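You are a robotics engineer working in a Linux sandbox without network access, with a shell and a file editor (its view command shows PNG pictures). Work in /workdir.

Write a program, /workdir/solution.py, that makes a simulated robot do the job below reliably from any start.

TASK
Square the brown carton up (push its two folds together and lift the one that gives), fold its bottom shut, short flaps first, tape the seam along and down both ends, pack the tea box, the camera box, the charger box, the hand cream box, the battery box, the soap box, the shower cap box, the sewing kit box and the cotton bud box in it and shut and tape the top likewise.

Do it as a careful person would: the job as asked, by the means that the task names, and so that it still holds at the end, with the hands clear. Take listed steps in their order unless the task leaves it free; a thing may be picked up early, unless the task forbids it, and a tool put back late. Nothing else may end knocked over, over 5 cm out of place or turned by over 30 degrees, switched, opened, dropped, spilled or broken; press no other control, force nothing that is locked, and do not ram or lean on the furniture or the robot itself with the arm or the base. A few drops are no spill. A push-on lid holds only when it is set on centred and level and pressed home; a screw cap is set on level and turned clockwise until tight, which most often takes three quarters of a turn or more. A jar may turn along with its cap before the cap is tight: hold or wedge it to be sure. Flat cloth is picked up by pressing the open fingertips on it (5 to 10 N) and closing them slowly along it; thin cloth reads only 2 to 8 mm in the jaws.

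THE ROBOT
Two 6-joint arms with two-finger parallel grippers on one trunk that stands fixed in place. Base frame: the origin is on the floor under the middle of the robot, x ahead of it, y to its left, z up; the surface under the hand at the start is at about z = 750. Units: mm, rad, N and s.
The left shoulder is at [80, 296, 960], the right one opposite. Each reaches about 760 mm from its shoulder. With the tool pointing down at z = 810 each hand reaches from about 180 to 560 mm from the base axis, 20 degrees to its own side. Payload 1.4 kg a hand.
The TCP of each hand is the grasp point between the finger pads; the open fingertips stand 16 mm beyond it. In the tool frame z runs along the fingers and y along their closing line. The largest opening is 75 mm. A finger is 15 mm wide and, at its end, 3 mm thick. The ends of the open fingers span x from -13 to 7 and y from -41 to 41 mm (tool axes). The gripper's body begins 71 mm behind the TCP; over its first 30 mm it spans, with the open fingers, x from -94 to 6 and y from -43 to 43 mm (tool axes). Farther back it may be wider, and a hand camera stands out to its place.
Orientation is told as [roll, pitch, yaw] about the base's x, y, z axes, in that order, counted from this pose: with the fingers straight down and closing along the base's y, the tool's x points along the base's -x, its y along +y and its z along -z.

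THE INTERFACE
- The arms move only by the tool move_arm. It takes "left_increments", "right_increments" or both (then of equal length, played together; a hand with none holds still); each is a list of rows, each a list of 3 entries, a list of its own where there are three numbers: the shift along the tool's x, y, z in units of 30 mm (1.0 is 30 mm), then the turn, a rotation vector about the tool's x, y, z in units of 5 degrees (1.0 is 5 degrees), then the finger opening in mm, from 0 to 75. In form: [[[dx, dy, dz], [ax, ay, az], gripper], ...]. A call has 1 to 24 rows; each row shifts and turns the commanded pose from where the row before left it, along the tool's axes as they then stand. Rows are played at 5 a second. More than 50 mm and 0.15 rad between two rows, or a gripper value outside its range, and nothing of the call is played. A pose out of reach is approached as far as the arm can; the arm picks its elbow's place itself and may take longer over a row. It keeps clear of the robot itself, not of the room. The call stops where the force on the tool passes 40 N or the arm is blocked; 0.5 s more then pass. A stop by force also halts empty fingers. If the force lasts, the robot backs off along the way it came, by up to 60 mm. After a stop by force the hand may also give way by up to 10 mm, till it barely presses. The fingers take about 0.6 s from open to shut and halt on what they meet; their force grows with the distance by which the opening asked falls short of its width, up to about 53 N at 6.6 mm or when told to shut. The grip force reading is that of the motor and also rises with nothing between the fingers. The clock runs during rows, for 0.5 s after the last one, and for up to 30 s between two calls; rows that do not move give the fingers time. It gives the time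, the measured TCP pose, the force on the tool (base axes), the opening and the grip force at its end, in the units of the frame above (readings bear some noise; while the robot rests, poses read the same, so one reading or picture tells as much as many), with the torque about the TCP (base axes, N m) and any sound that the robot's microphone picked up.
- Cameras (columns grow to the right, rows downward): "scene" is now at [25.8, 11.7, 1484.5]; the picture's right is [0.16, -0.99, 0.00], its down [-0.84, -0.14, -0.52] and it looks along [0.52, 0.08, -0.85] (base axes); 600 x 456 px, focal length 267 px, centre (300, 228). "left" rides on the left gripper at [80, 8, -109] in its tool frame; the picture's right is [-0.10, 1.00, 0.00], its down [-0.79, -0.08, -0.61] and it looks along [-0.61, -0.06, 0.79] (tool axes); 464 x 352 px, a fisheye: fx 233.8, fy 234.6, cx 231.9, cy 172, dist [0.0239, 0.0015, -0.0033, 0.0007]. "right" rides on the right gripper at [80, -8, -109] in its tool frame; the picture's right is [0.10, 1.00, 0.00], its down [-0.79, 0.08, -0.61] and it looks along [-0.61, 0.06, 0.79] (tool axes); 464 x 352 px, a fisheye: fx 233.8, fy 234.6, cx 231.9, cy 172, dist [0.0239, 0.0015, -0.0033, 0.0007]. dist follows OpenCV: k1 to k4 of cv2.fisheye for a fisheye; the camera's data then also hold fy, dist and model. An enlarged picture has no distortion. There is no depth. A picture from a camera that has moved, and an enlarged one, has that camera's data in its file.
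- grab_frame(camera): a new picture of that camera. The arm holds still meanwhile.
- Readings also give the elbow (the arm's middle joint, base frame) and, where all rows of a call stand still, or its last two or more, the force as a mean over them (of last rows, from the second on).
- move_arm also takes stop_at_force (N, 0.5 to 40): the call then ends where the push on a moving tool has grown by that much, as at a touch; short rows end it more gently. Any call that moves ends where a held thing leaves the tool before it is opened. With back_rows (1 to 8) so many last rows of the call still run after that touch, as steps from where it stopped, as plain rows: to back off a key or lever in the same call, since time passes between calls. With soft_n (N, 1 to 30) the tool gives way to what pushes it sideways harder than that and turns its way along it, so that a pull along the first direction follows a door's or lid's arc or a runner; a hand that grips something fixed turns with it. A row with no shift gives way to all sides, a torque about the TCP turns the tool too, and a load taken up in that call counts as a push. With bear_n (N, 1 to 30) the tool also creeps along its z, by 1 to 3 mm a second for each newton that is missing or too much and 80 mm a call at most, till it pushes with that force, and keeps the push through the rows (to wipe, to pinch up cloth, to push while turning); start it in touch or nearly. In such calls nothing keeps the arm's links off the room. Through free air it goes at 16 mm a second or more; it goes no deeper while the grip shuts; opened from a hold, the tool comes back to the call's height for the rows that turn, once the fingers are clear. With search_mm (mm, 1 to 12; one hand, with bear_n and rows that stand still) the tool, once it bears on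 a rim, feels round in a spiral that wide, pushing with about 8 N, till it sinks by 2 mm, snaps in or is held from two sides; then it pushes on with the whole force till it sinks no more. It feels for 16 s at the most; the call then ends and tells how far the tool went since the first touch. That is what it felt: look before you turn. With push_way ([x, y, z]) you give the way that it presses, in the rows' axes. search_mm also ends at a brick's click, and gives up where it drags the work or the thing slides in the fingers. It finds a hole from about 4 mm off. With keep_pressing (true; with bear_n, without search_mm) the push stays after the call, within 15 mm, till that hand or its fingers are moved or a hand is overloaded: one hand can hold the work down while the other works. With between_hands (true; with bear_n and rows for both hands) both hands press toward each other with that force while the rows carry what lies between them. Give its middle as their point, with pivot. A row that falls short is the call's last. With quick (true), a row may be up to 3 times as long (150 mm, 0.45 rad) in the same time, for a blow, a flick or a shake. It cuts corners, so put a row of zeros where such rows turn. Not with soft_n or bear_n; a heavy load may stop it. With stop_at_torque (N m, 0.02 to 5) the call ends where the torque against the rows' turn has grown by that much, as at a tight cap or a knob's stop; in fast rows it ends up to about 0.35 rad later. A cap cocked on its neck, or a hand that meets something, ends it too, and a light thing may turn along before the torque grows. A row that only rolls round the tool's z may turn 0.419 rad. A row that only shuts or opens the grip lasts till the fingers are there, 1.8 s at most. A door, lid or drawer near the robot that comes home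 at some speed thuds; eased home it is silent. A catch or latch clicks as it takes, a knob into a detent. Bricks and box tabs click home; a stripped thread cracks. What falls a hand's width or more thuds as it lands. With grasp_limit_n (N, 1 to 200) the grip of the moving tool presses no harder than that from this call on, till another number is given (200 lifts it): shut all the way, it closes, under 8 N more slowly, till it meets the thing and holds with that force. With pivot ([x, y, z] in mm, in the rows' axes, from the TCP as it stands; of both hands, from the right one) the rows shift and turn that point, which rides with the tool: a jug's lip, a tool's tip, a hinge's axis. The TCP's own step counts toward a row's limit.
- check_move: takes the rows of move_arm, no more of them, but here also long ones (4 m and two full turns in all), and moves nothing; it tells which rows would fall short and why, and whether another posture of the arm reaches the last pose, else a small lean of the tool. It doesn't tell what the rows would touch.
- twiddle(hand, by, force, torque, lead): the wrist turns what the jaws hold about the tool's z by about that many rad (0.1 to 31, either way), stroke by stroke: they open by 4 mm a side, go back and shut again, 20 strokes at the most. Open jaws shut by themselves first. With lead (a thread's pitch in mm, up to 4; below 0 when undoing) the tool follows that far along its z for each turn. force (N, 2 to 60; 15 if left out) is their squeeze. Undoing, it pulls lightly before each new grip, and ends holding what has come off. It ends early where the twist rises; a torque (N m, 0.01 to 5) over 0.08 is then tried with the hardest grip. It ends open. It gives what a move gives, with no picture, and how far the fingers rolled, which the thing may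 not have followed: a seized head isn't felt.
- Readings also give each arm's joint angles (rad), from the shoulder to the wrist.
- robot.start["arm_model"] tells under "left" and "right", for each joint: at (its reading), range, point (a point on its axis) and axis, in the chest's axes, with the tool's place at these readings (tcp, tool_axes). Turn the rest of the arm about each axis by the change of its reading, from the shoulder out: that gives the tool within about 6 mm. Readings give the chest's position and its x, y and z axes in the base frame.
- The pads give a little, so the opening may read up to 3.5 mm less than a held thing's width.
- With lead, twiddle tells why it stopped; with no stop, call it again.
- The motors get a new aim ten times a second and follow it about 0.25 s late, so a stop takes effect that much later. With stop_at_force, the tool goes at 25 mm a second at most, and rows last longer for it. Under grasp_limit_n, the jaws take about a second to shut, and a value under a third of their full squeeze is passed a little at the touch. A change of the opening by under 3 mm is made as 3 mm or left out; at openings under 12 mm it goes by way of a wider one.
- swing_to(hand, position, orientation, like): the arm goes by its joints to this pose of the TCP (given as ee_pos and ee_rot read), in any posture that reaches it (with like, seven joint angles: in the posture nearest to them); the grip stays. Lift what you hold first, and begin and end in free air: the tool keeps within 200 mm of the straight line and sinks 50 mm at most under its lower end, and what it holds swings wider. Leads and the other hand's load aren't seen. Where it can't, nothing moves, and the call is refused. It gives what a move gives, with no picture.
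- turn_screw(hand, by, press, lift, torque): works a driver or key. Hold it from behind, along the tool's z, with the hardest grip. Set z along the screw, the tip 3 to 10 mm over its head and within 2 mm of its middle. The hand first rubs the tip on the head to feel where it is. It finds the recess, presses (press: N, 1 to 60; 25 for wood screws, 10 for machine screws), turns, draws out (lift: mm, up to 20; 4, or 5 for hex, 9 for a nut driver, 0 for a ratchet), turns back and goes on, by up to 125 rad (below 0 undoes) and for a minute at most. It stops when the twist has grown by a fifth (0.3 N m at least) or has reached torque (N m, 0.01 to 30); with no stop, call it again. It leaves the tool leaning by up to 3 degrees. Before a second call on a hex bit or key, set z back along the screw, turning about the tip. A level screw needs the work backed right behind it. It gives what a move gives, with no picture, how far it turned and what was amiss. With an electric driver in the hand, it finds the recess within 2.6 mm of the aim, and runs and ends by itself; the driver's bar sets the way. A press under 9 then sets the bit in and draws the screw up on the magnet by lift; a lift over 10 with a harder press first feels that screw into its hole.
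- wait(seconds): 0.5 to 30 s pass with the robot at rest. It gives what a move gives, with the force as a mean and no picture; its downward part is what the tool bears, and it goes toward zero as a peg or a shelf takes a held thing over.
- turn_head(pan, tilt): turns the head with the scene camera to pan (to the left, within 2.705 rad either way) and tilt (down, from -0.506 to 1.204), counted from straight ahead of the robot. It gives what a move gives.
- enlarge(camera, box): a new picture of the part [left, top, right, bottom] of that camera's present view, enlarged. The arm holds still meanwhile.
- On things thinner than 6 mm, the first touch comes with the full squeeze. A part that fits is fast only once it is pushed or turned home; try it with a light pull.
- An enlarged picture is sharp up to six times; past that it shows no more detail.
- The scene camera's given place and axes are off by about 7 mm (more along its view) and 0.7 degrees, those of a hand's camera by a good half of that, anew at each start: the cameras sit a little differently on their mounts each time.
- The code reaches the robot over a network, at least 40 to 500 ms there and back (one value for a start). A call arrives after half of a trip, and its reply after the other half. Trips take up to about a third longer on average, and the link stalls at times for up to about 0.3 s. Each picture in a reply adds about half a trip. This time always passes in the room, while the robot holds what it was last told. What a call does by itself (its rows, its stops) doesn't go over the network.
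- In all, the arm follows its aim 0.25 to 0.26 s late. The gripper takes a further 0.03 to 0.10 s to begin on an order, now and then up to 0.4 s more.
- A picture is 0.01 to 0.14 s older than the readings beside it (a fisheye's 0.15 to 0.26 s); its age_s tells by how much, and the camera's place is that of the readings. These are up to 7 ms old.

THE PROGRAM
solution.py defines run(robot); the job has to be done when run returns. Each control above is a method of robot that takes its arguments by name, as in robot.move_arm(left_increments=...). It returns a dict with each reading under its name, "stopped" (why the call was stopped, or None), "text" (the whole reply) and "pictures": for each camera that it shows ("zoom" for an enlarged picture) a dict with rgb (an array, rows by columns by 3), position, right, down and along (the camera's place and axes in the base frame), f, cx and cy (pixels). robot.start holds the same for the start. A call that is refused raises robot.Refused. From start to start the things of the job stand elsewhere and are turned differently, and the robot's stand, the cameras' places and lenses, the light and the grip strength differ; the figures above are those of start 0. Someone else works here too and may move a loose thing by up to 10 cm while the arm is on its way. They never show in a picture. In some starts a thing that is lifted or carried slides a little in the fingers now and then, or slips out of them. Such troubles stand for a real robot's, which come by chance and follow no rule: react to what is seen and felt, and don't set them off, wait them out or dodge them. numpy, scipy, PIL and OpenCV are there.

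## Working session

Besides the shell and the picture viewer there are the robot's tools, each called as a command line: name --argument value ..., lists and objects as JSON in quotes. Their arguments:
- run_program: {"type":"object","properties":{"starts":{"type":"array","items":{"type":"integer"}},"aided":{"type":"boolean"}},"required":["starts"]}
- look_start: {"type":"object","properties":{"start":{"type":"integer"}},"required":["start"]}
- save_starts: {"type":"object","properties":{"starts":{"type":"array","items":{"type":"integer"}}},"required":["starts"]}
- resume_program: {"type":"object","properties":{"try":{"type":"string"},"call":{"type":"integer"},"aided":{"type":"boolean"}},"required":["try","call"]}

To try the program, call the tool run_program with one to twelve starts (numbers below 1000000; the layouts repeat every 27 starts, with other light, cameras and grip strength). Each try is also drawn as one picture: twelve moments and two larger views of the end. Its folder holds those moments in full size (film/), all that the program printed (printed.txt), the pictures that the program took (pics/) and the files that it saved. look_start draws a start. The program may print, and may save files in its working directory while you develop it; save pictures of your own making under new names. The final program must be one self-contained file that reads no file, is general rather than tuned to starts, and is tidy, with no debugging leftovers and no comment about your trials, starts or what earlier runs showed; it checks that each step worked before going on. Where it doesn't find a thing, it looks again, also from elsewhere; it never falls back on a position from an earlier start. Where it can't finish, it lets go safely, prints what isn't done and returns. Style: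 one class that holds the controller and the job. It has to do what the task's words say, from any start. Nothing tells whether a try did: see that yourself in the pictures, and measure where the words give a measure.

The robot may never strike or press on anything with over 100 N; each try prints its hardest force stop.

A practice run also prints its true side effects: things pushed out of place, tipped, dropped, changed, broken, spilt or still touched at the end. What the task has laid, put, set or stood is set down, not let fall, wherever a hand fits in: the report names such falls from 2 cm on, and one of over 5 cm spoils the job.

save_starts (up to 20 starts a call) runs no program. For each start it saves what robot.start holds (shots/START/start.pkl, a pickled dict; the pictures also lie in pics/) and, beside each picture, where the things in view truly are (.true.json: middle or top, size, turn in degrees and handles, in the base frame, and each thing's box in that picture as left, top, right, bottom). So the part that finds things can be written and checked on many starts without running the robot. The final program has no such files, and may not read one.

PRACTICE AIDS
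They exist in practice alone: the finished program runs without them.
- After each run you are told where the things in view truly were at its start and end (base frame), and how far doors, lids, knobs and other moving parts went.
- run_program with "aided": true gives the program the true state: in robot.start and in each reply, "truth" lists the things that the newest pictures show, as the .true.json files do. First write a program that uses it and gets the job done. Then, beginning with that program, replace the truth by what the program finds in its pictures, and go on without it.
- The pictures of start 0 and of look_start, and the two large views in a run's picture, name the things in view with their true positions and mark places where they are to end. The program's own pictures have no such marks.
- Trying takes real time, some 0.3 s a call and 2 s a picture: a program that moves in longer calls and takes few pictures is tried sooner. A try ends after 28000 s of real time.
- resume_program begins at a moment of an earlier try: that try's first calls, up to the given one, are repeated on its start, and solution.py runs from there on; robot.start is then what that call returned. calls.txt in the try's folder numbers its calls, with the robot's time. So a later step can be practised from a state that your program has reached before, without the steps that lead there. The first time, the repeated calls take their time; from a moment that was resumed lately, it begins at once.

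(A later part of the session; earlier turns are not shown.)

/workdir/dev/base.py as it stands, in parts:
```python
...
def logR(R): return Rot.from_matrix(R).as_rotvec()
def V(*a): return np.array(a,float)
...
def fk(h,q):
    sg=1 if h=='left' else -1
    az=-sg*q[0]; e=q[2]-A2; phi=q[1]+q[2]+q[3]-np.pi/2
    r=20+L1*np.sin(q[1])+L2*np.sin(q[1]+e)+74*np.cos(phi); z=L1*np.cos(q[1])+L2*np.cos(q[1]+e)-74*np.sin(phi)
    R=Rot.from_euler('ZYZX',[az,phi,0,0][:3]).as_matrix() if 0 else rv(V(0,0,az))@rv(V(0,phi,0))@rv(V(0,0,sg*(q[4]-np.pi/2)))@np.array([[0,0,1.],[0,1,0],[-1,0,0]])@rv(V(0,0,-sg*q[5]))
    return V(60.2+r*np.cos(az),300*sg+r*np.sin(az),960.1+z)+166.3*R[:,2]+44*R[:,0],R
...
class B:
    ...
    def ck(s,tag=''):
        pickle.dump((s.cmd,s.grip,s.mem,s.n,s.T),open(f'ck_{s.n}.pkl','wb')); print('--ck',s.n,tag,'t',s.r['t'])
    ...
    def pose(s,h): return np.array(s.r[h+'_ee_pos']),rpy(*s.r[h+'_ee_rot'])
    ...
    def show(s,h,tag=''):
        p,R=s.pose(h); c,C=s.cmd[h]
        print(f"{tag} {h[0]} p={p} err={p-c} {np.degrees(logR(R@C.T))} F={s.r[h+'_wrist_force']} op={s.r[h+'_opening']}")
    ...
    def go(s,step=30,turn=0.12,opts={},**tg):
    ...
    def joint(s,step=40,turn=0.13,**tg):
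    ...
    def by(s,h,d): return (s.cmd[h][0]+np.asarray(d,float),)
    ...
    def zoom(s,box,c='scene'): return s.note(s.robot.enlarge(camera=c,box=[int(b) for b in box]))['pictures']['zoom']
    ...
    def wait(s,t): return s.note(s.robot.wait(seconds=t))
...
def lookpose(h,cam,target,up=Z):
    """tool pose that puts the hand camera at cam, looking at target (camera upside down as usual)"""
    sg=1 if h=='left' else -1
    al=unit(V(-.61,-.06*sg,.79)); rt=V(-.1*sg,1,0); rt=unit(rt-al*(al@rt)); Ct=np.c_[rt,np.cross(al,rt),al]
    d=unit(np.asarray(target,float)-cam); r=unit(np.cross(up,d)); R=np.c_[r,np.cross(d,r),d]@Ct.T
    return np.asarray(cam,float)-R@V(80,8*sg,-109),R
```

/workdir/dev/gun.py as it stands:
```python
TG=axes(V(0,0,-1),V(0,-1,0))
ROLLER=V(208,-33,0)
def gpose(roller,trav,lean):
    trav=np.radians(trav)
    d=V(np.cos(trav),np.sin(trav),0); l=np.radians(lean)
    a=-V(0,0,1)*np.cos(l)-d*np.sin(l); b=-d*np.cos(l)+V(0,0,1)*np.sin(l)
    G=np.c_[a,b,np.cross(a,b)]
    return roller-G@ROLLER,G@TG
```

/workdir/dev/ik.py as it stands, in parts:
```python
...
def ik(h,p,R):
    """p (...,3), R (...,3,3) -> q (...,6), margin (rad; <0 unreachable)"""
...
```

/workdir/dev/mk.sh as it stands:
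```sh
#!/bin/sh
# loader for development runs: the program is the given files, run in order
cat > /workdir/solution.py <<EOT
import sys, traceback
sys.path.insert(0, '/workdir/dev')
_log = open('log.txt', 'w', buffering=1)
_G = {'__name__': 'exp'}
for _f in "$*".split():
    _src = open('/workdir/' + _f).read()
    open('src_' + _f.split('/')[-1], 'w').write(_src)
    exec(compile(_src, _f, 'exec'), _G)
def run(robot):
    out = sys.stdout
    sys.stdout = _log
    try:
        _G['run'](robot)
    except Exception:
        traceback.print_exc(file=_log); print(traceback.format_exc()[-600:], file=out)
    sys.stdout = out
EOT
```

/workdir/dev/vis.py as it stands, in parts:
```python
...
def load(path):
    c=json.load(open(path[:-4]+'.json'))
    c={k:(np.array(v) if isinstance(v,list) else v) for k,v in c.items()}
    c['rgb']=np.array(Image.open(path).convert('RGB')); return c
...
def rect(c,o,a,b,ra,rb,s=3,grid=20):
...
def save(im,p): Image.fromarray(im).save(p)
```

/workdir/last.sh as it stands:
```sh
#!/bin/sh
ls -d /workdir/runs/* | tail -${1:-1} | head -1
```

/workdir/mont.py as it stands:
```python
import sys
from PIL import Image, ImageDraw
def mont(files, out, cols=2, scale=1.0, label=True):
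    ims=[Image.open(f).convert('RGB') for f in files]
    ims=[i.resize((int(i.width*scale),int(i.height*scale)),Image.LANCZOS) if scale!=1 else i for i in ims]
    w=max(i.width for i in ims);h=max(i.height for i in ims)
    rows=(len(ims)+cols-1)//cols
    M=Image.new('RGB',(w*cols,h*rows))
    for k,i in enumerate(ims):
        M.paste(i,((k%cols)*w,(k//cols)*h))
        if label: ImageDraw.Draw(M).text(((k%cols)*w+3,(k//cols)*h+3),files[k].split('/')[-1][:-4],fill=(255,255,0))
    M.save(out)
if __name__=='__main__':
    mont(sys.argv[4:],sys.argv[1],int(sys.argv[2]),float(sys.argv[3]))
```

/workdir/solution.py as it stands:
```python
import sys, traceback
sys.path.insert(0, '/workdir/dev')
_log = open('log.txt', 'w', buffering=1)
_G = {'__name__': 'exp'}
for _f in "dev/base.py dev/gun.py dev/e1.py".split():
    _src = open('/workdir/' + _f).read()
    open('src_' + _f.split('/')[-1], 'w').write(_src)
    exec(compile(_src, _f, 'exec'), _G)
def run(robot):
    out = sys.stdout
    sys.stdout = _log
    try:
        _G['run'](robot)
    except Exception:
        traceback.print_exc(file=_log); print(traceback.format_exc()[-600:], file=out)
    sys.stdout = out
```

resume_program --try "runs/014_start1" --call 34 --aided true

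```text
start 1: the program ran to its end; ended at 55 s after 8 calls; force stops 0; side effects: post gun is still touched; picture: runs/015_start1/film.png
truly, at the start (base frame, mm): brown carton middle [470.0, -60.0, 752.0], turned -90.0 degrees; tea box middle [409.0, 318.0, 773.0], turned -147.0 degrees; brown carton inside top [425.0, -60.0, 838.0], turned -90.0 degrees; camera box middle [517.0, 304.0, 772.0], turned 94.0 degrees; charger box middle [616.0, 211.0, 767.0], turned -134.0 degrees; hand cream box middle [540.0, 130.0, 768.0], turned -87.0 degrees; battery box middle [711.0, -104.0, 764.0], turned -3.0 degrees; soap box middle [449.0, 214.0, 762.0], turned 11.0 degrees; shower cap box middle [713.0, 95.0, 762.0], turned -14.0 degrees; sewing kit box middle [340.0, 221.0, 760.0], turned 140.0 degrees; cotton bud box middle [660.0, -239.0, 761.0], turned 65.0 degrees; blue tape gun middle [488.0, -461.0, 779.0], turned 2.0 degrees; brown carton back bottom flap middle [376.0, -230.0, 762.0], turned to 0.0 degrees (shut 90.0, open 0.0); brown carton left bottom flap middle [380.0, -25.0, 759.0], turned to 0.0 degrees (shut 90.0, open 0.0); brown carton left wall middle [470.0, -25.0, 759.0], turned to 2.0 degrees (shut 90.0, open 0.0); brown carton front bottom flap middle [376.0, -60.0, 752.0], turned to 0.0 degrees (shut 90.0, open 0.0)
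truly, at the end (base frame, mm): brown carton middle [470.0, -61.0, 752.0], turned -90.0 degrees; tea box middle [409.0, 318.0, 773.0], turned -147.0 degrees; brown carton inside top [426.0, -61.0, 838.0], turned -90.0 degrees; battery box middle [711.0, -104.0, 764.0], turned -3.0 degrees; soap box middle [449.0, 214.0, 762.0], turned 11.0 degrees; shower cap box middle [713.0, 95.0, 762.0], turned -14.0 degrees; sewing kit box middle [340.0, 221.0, 760.0], turned 140.0 degrees; cotton bud box middle [660.0, -239.0, 761.0], turned 65.0 degrees; blue tape gun middle [552.0, -180.0, 1012.0], turned -101.0 degrees; brown carton left wall middle [470.0, -26.0, 759.0], turned to 2.0 degrees (shut 90.0, open 0.0); brown carton front bottom flap middle [377.0, -61.0, 752.0], turned to 0.0 degrees (shut 90.0, open 0.0); brown carton left bottom flap middle [381.0, -26.0, 759.0], turned to 0.0 degrees (shut 90.0, open 0.0); brown carton front top flap middle [564.0, -62.0, 752.0], turned to 0.0 degrees (shut 90.0, open 0.0); brown carton left top flap middle [560.0, -26.0, 759.0], turned to 0.0 degrees (shut 90.0, open 0.0); brown carton back wall middle [470.0, -231.0, 762.0], turned to 178.0 degrees (shut 90.0, open 0.0); brown carton back bottom flap middle [376.0, -231.0, 762.0], turned to 0.0 degrees (shut 90.0, open 0.0)
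truly, parts that move: brown carton back bottom flap turns from 90 (shut) to 0 (open) degrees: 0 at the start, 0 to 0 on the way, 0 at the end; brown carton left bottom flap turns from 90 (shut) to 0 (open) degrees: 0 at the start, 0 to 0 on the way, 0 at the end; brown carton left wall turns from 90 (shut) to 0 (open) degrees: 2 at the start, 2 to 2 on the way, 2 at the end; brown carton front bottom flap turns from 90 (shut) to 0 (open) degrees: 0 at the start, 0 to 0 on the way, 0 at the end; brown carton left top flap turns from 90 (shut) to 0 (open) degrees: 0 at the start, 0 to 0 on the way, 0 at the end; brown carton front top flap turns from 90 (shut) to 0 (open) degrees: 0 at the start, 0 to 0 on the way, 0 at the end; brown carton back wall turns from 90 (shut) to 0 (open) degrees: 178 at the start, 178 to 178 on the way, 178 at the end
```

```bash
cd /workdir; D=$(./last.sh); cat $D/log.txt; python3 mont.py tmp/b.png 3 0.85 $(ls $D/pics/*.png | tail -n 5)
```

```text
 r p=[ 549.4 -140.1 1074.2] err=[  6.4  -2.6 -53.7] [-2.6  7.2 -0.8] F=[0.6, -0.9, -7.9] op=21.8
```

View /workdir/tmp/b.png

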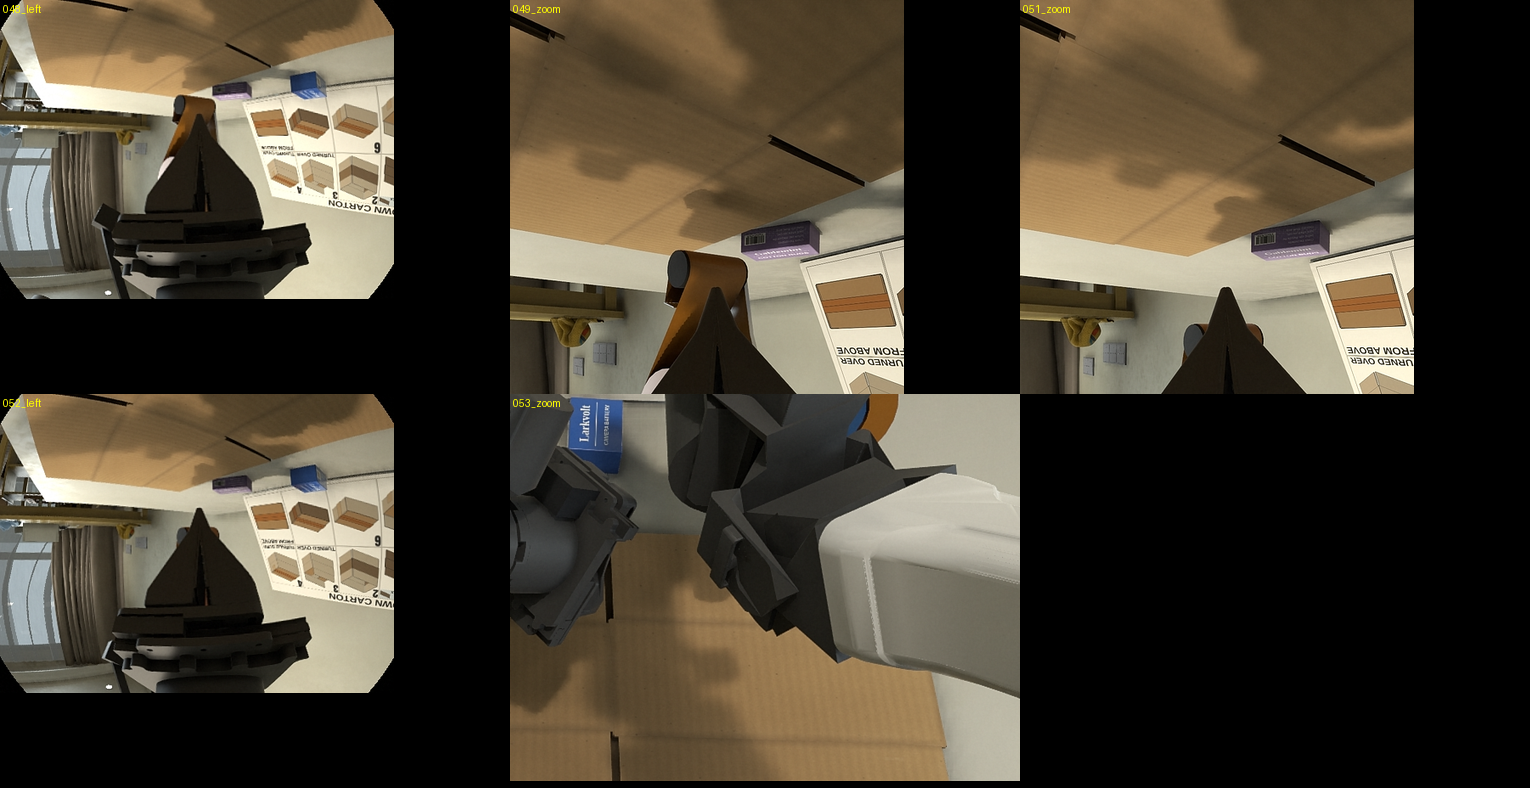

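```bash
cd /workdir
cat >> dev/base.py <<'EOF'
KP=V(80,80,80,10,10,10)*1000
def jac(h,q,pt):
    """d(world point fixed in the tool)/dq, and d(rotation)/dq"""
    p,R=fk(h,q); J=np.zeros((3,6)); W=np.zeros((3,6))
    for i in range(6):
        d=np.zeros(6); d[i]=1e-4; p1,R1=fk(h,q+d); J[:,i]=(p1+R1@pt-p-R@pt)/1e-4; W[:,i]=logR(R1@R.T)/1e-4
    return J,W
def loaded(h,pose,*loads):
    """command that holds the pose while the tool exerts each (force, tool point)"""
    q,m=ik(h,*pose[:2])
    if m<0: raise RuntimeError(f'unreachable {h} {pose[0]} {np.degrees(q)}')
    return fk(h,q+sum(jac(h,q,np.asarray(pt,float))[0].T@np.asarray(F,float) for F,pt in loads)/KP)
EOF
cat >> dev/gun.py <<'EOF'
GW=(V(0,0,5.0),V(75,-15,0))
def gcmd(roller,trav,lean,F=(0,0,0)): return loaded('right',gpose(np.asarray(roller,float),trav,lean),GW,(F,TG.T@ROLLER))
def groller(s): p,R=s.pose('right'); return p+R@TG.T@ROLLER
EOF
cat > dev/e1.py <<'EOF'
def run(robot):
    s=B(robot,(14,34))
    s.go(left=s.by('left',(0,0,100)))
    s.joint(left=lookpose('left',V(390,-20,850),V(560,-250,900)))
    def st(tag): s.show('right',tag); print('   roller',groller(s)); s.zoom([130,0,330,150],'left')
    for lean,F,x in ((20,15,570),(55,10,510),(-25,10,450)):
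        s.go(right=[gcmd((x,-310,820),90,lean),gcmd((x,-310,780),90,lean)]); 
        s.go(right=[gcmd((x,-310,774),90,lean,(0,0,-F))],step=10); s.show('right'); s.wait(1)
        s.go(right=[gcmd((x,-230,774),90,lean,(0,1,-F))],step=8); st(f'{lean} {F}')
        s.go(right=[gcmd((x,-230,820),90,lean)],step=15); st('up')
EOF
dev/mk.sh dev/base.py dev/gun.py dev/e1.py
```

```text
(no output)
```

resume_program --try "runs/014_start1" --call 34 --aided true

```text
start 1: the program ran to its end; ended at 86 s after 23 calls; force stops 0; side effects: post gun is still touched; picture: runs/016_start1/film.png
truly, at the start (base frame, mm): brown carton middle [470.0, -60.0, 752.0], turned -90.0 degrees; tea box middle [409.0, 318.0, 773.0], turned -147.0 degrees; brown carton inside top [425.0, -60.0, 838.0], turned -90.0 degrees; camera box middle [517.0, 304.0, 772.0], turned 94.0 degrees; charger box middle [616.0, 211.0, 767.0], turned -134.0 degrees; hand cream box middle [540.0, 130.0, 768.0], turned -87.0 degrees; battery box middle [711.0, -104.0, 764.0], turned -3.0 degrees; soap box middle [449.0, 214.0, 762.0], turned 11.0 degrees; shower cap box middle [713.0, 95.0, 762.0], turned -14.0 degrees; sewing kit box middle [340.0, 221.0, 760.0], turned 140.0 degrees; cotton bud box middle [660.0, -239.0, 761.0], turned 65.0 degrees; blue tape gun middle [488.0, -461.0, 779.0], turned 2.0 degrees; brown carton back bottom flap middle [376.0, -230.0, 762.0], turned to 0.0 degrees (shut 90.0, open 0.0); brown carton left bottom flap middle [380.0, -25.0, 759.0], turned to 0.0 degrees (shut 90.0, open 0.0); brown carton left wall middle [470.0, -25.0, 759.0], turned to 2.0 degrees (shut 90.0, open 0.0); brown carton front bottom flap middle [376.0, -60.0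, 752.0], turned to 0.0 degrees (shut 90.0, open 0.0)
truly, at the end (base frame, mm): brown carton middle [470.0, -61.0, 754.0], turned -90.0 degrees; brown carton inside top [426.0, -63.0, 841.0], turned -90.0 degrees; charger box middle [616.0, 211.0, 767.0], turned -134.0 degrees; hand cream box middle [540.0, 130.0, 768.0], turned -87.0 degrees; battery box middle [711.0, -104.0, 764.0], turned -3.0 degrees; soap box middle [449.0, 214.0, 762.0], turned 11.0 degrees; shower cap box middle [713.0, 95.0, 762.0], turned -14.0 degrees; sewing kit box middle [340.0, 221.0, 760.0], turned 140.0 degrees; cotton bud box middle [660.0, -239.0, 761.0], turned 65.0 degrees; blue tape gun middle [472.0, -389.0, 847.0], turned 95.0 degrees; brown carton left wall middle [470.0, -26.0, 761.0], turned to 2.0 degrees (shut 90.0, open 0.0); brown carton front bottom flap middle [377.0, -61.0, 754.0], turned to -0.0 degrees (shut 90.0, open 0.0); brown carton back wall middle [470.0, -231.0, 761.0], turned to 178.0 degrees (shut 90.0, open 0.0); brown carton left bottom flap middle [381.0, -26.0, 761.0], turned to 0.0 degrees (shut 90.0, open 0.0); brown carton front top flap middle [564.0, -62.0, 754.0], turned to 0.0 degrees (shut 90.0, open 0.0); brown carton back bottom flap middle [376.0, -231.0, 761.0], turned to 0.0 degrees (shut 90.0, open 0.0)
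truly, parts that move: brown carton back bottom flap turns from 90 (shut) to 0 (open) degrees: 0 at the start, 0 to 0 on the way, 0 at the end; brown carton left bottom flap turns from 90 (shut) to 0 (open) degrees: 0 at the start, 0 to 0 on the way, 0 at the end; brown carton left wall turns from 90 (shut) to 0 (open) degrees: 2 at the start, 2 to 2 on the way, 2 at the end; brown carton front bottom flap turns from 90 (shut) to 0 (open) degrees: 0 at the start, 0 to 0 on the way, -0 at the end; brown carton left top flap turns from 90 (shut) to 0 (open) degrees: 0 at the start, 0 to 0 on the way, 0 at the end; brown carton front top flap turns from 90 (shut) to 0 (open) degrees: 0 at the start, 0 to 0 on the way, 0 at the end; brown carton back wall turns from 90 (shut) to 0 (open) degrees: 178 at the start, 178 to 178 on the way, 178 at the end
```

```bash
cd /workdir; D=$(./last.sh); cat $D/log.txt; python3 mont.py tmp/b.png 3 0.85 $(ls $D/pics/*.png | tail -n 6)
```

```text
 r p=[ 571.2 -271.9  977.6] err=[35.6  0.2 97.7] [ -0.3 -19.1  -0.5] F=[-2.0, -0.8, 9.9] op=21.8
20 15 r p=[ 574.3 -197.6  980.2] err=[32.5 -6.8 91.2] [  1.9 -17.2  -2.1] F=[-3.4, -3.6, 10.0] op=21.8
   roller [ 575.2 -235.2  773. ]
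up r p=[ 574.  -193.3 1017.6] err=[  0.4  -3.6 -60. ] [-1.2  8.9 -0.7] F=[-0.6, 0.1, -6.7] op=21.8
   roller [ 573.  -232.3  810.6]
 r p=[ 525.2 -164.9  959.8] err=[19.6 -7.3 62.7] [ 9.  -2.1 -1.2] F=[-0.5, -2.0, 3.2] op=21.8
55 10 r p=[ 523.8 -165.   958.9] err=[ 16.2 -94.5  52.9] [ 6.3  0.3 -3.6] F=[0.2, -6.7, 2.7] op=21.8
   roller [ 515.8 -275.6  779.9]
up r p=[ 523.8 -165.   958.9] err=[ 10.9 -87.8 -38.2] [13.3  5.4 -1.6] F=[-0.3, -6.4, 2.1] op=21.8
   roller [ 515.8 -275.6  779.9]
 r p=[ 467.9 -495.2  892. ] err=[ 22.7 -65.7 -36.4] [16.2 -4.7 -0.1] F=[-0.2, -0.9, 16.4] op=22.4
-25 10 r p=[ 469.5 -432.1  892.8] err=[ 29.9 -88.  -21.2] [16.  -5.8 -5.7] F=[1.6, -9.4, 20.5] op=22.4
   roller [ 474.5 -278.6  748.7]
up r p=[ 465.2 -420.3  911.2] err=[   9.3  -71.5 -127.6] [14.8 12.1  0.2] F=[-0.8, 0.7, -7.9] op=21.8
   roller [ 457.3 -265.7  768.4]
```

View /workdir/tmp/b.png

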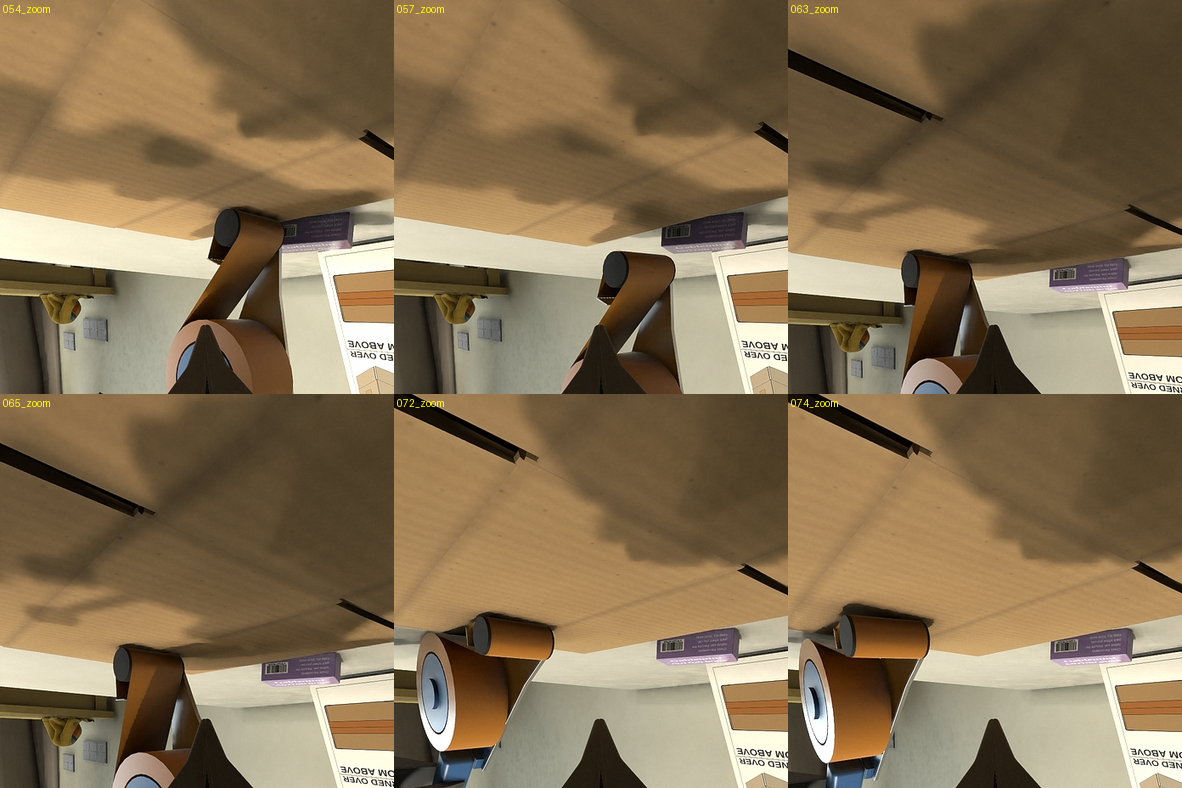

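```bash
cd /workdir
python3 - <<'EOF'
import sys; sys.path.insert(0,'dev')
from vis import *
import glob
ims=[]
for s in [0,1,2,3,4,5,6,7,8,9,10,12]:
    c=load(f'shots/{s}/pics/000_scene.png')
    im=rect(c,[0,0,750],[0,-1,0],[1,0,0],(-650,850),(-100,1000),0.27,100)
    im=np.clip(im*(110/im.mean()),0,255).astype(np.uint8); cv2.putText(im,str(s),(30,40),0,.8,(255,255,0),2); ims.append(im)
save(np.vstack([np.hstack(ims[i:i+4]) for i in range(0,12,4)]),'tmp/a.png')
EOF
```

```text
(no output)
```

View /workdir/tmp/a.png

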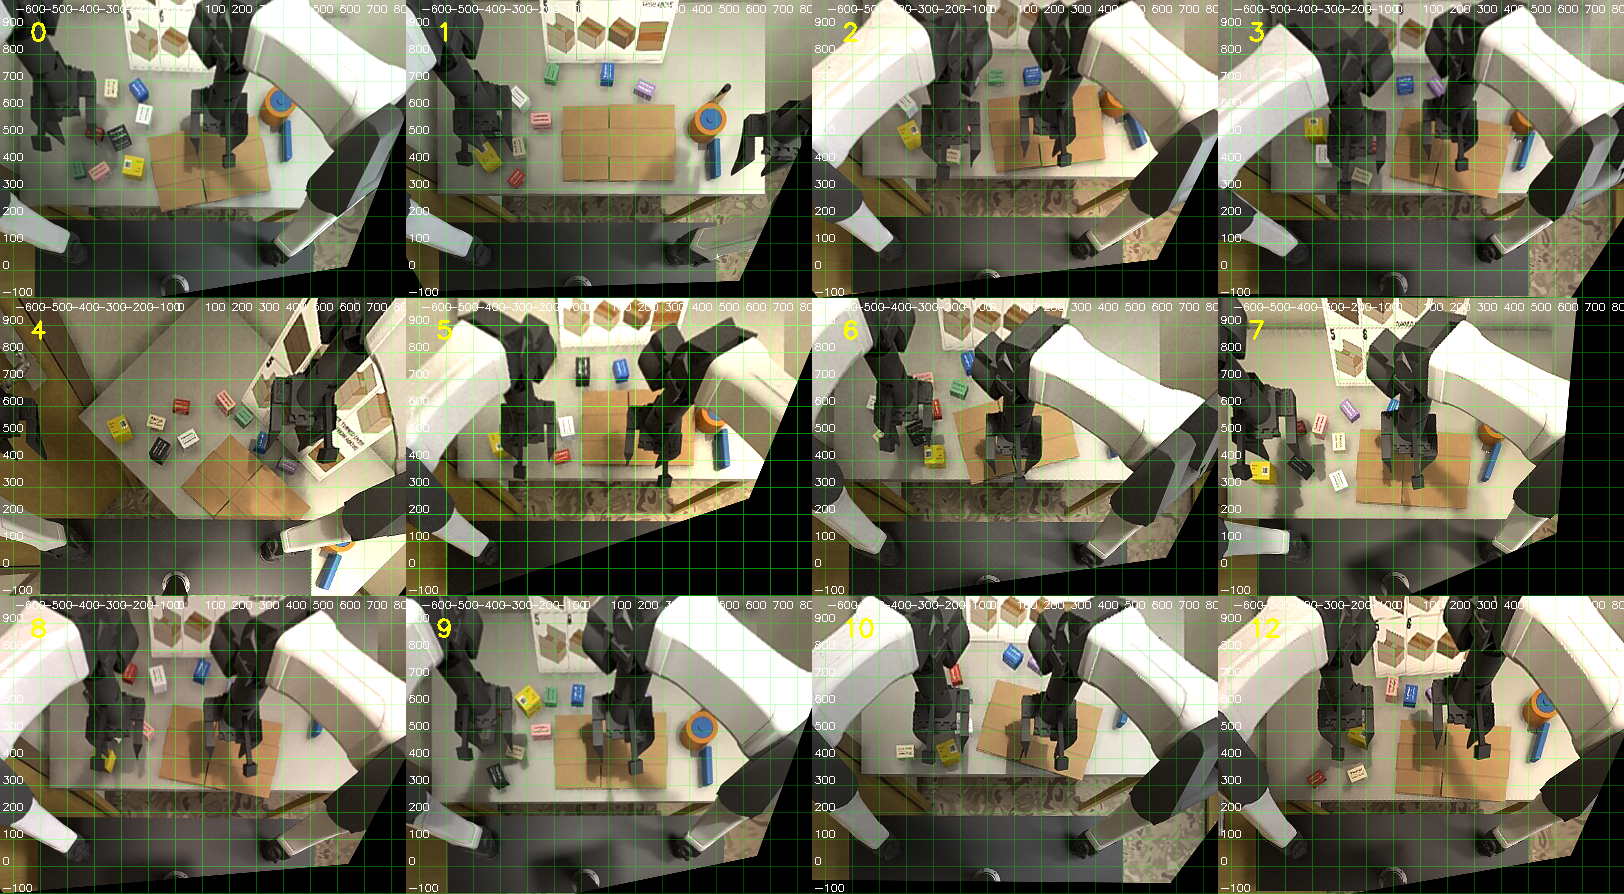

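```bash
cd /workdir; ls; ls dev; wc -l dev/*.py
```

```text
dev
last.sh
mont.py
pics
runs
shots
solution.py
start0
tmp
__pycache__
base.py
e1.py
gun.py
ik.py
kin.py
mk.sh
vis.py
  133 dev/base.py
   10 dev/e1.py
   11 dev/gun.py
   31 dev/ik.py
   47 dev/kin.py
   36 dev/vis.py
  268 total
```

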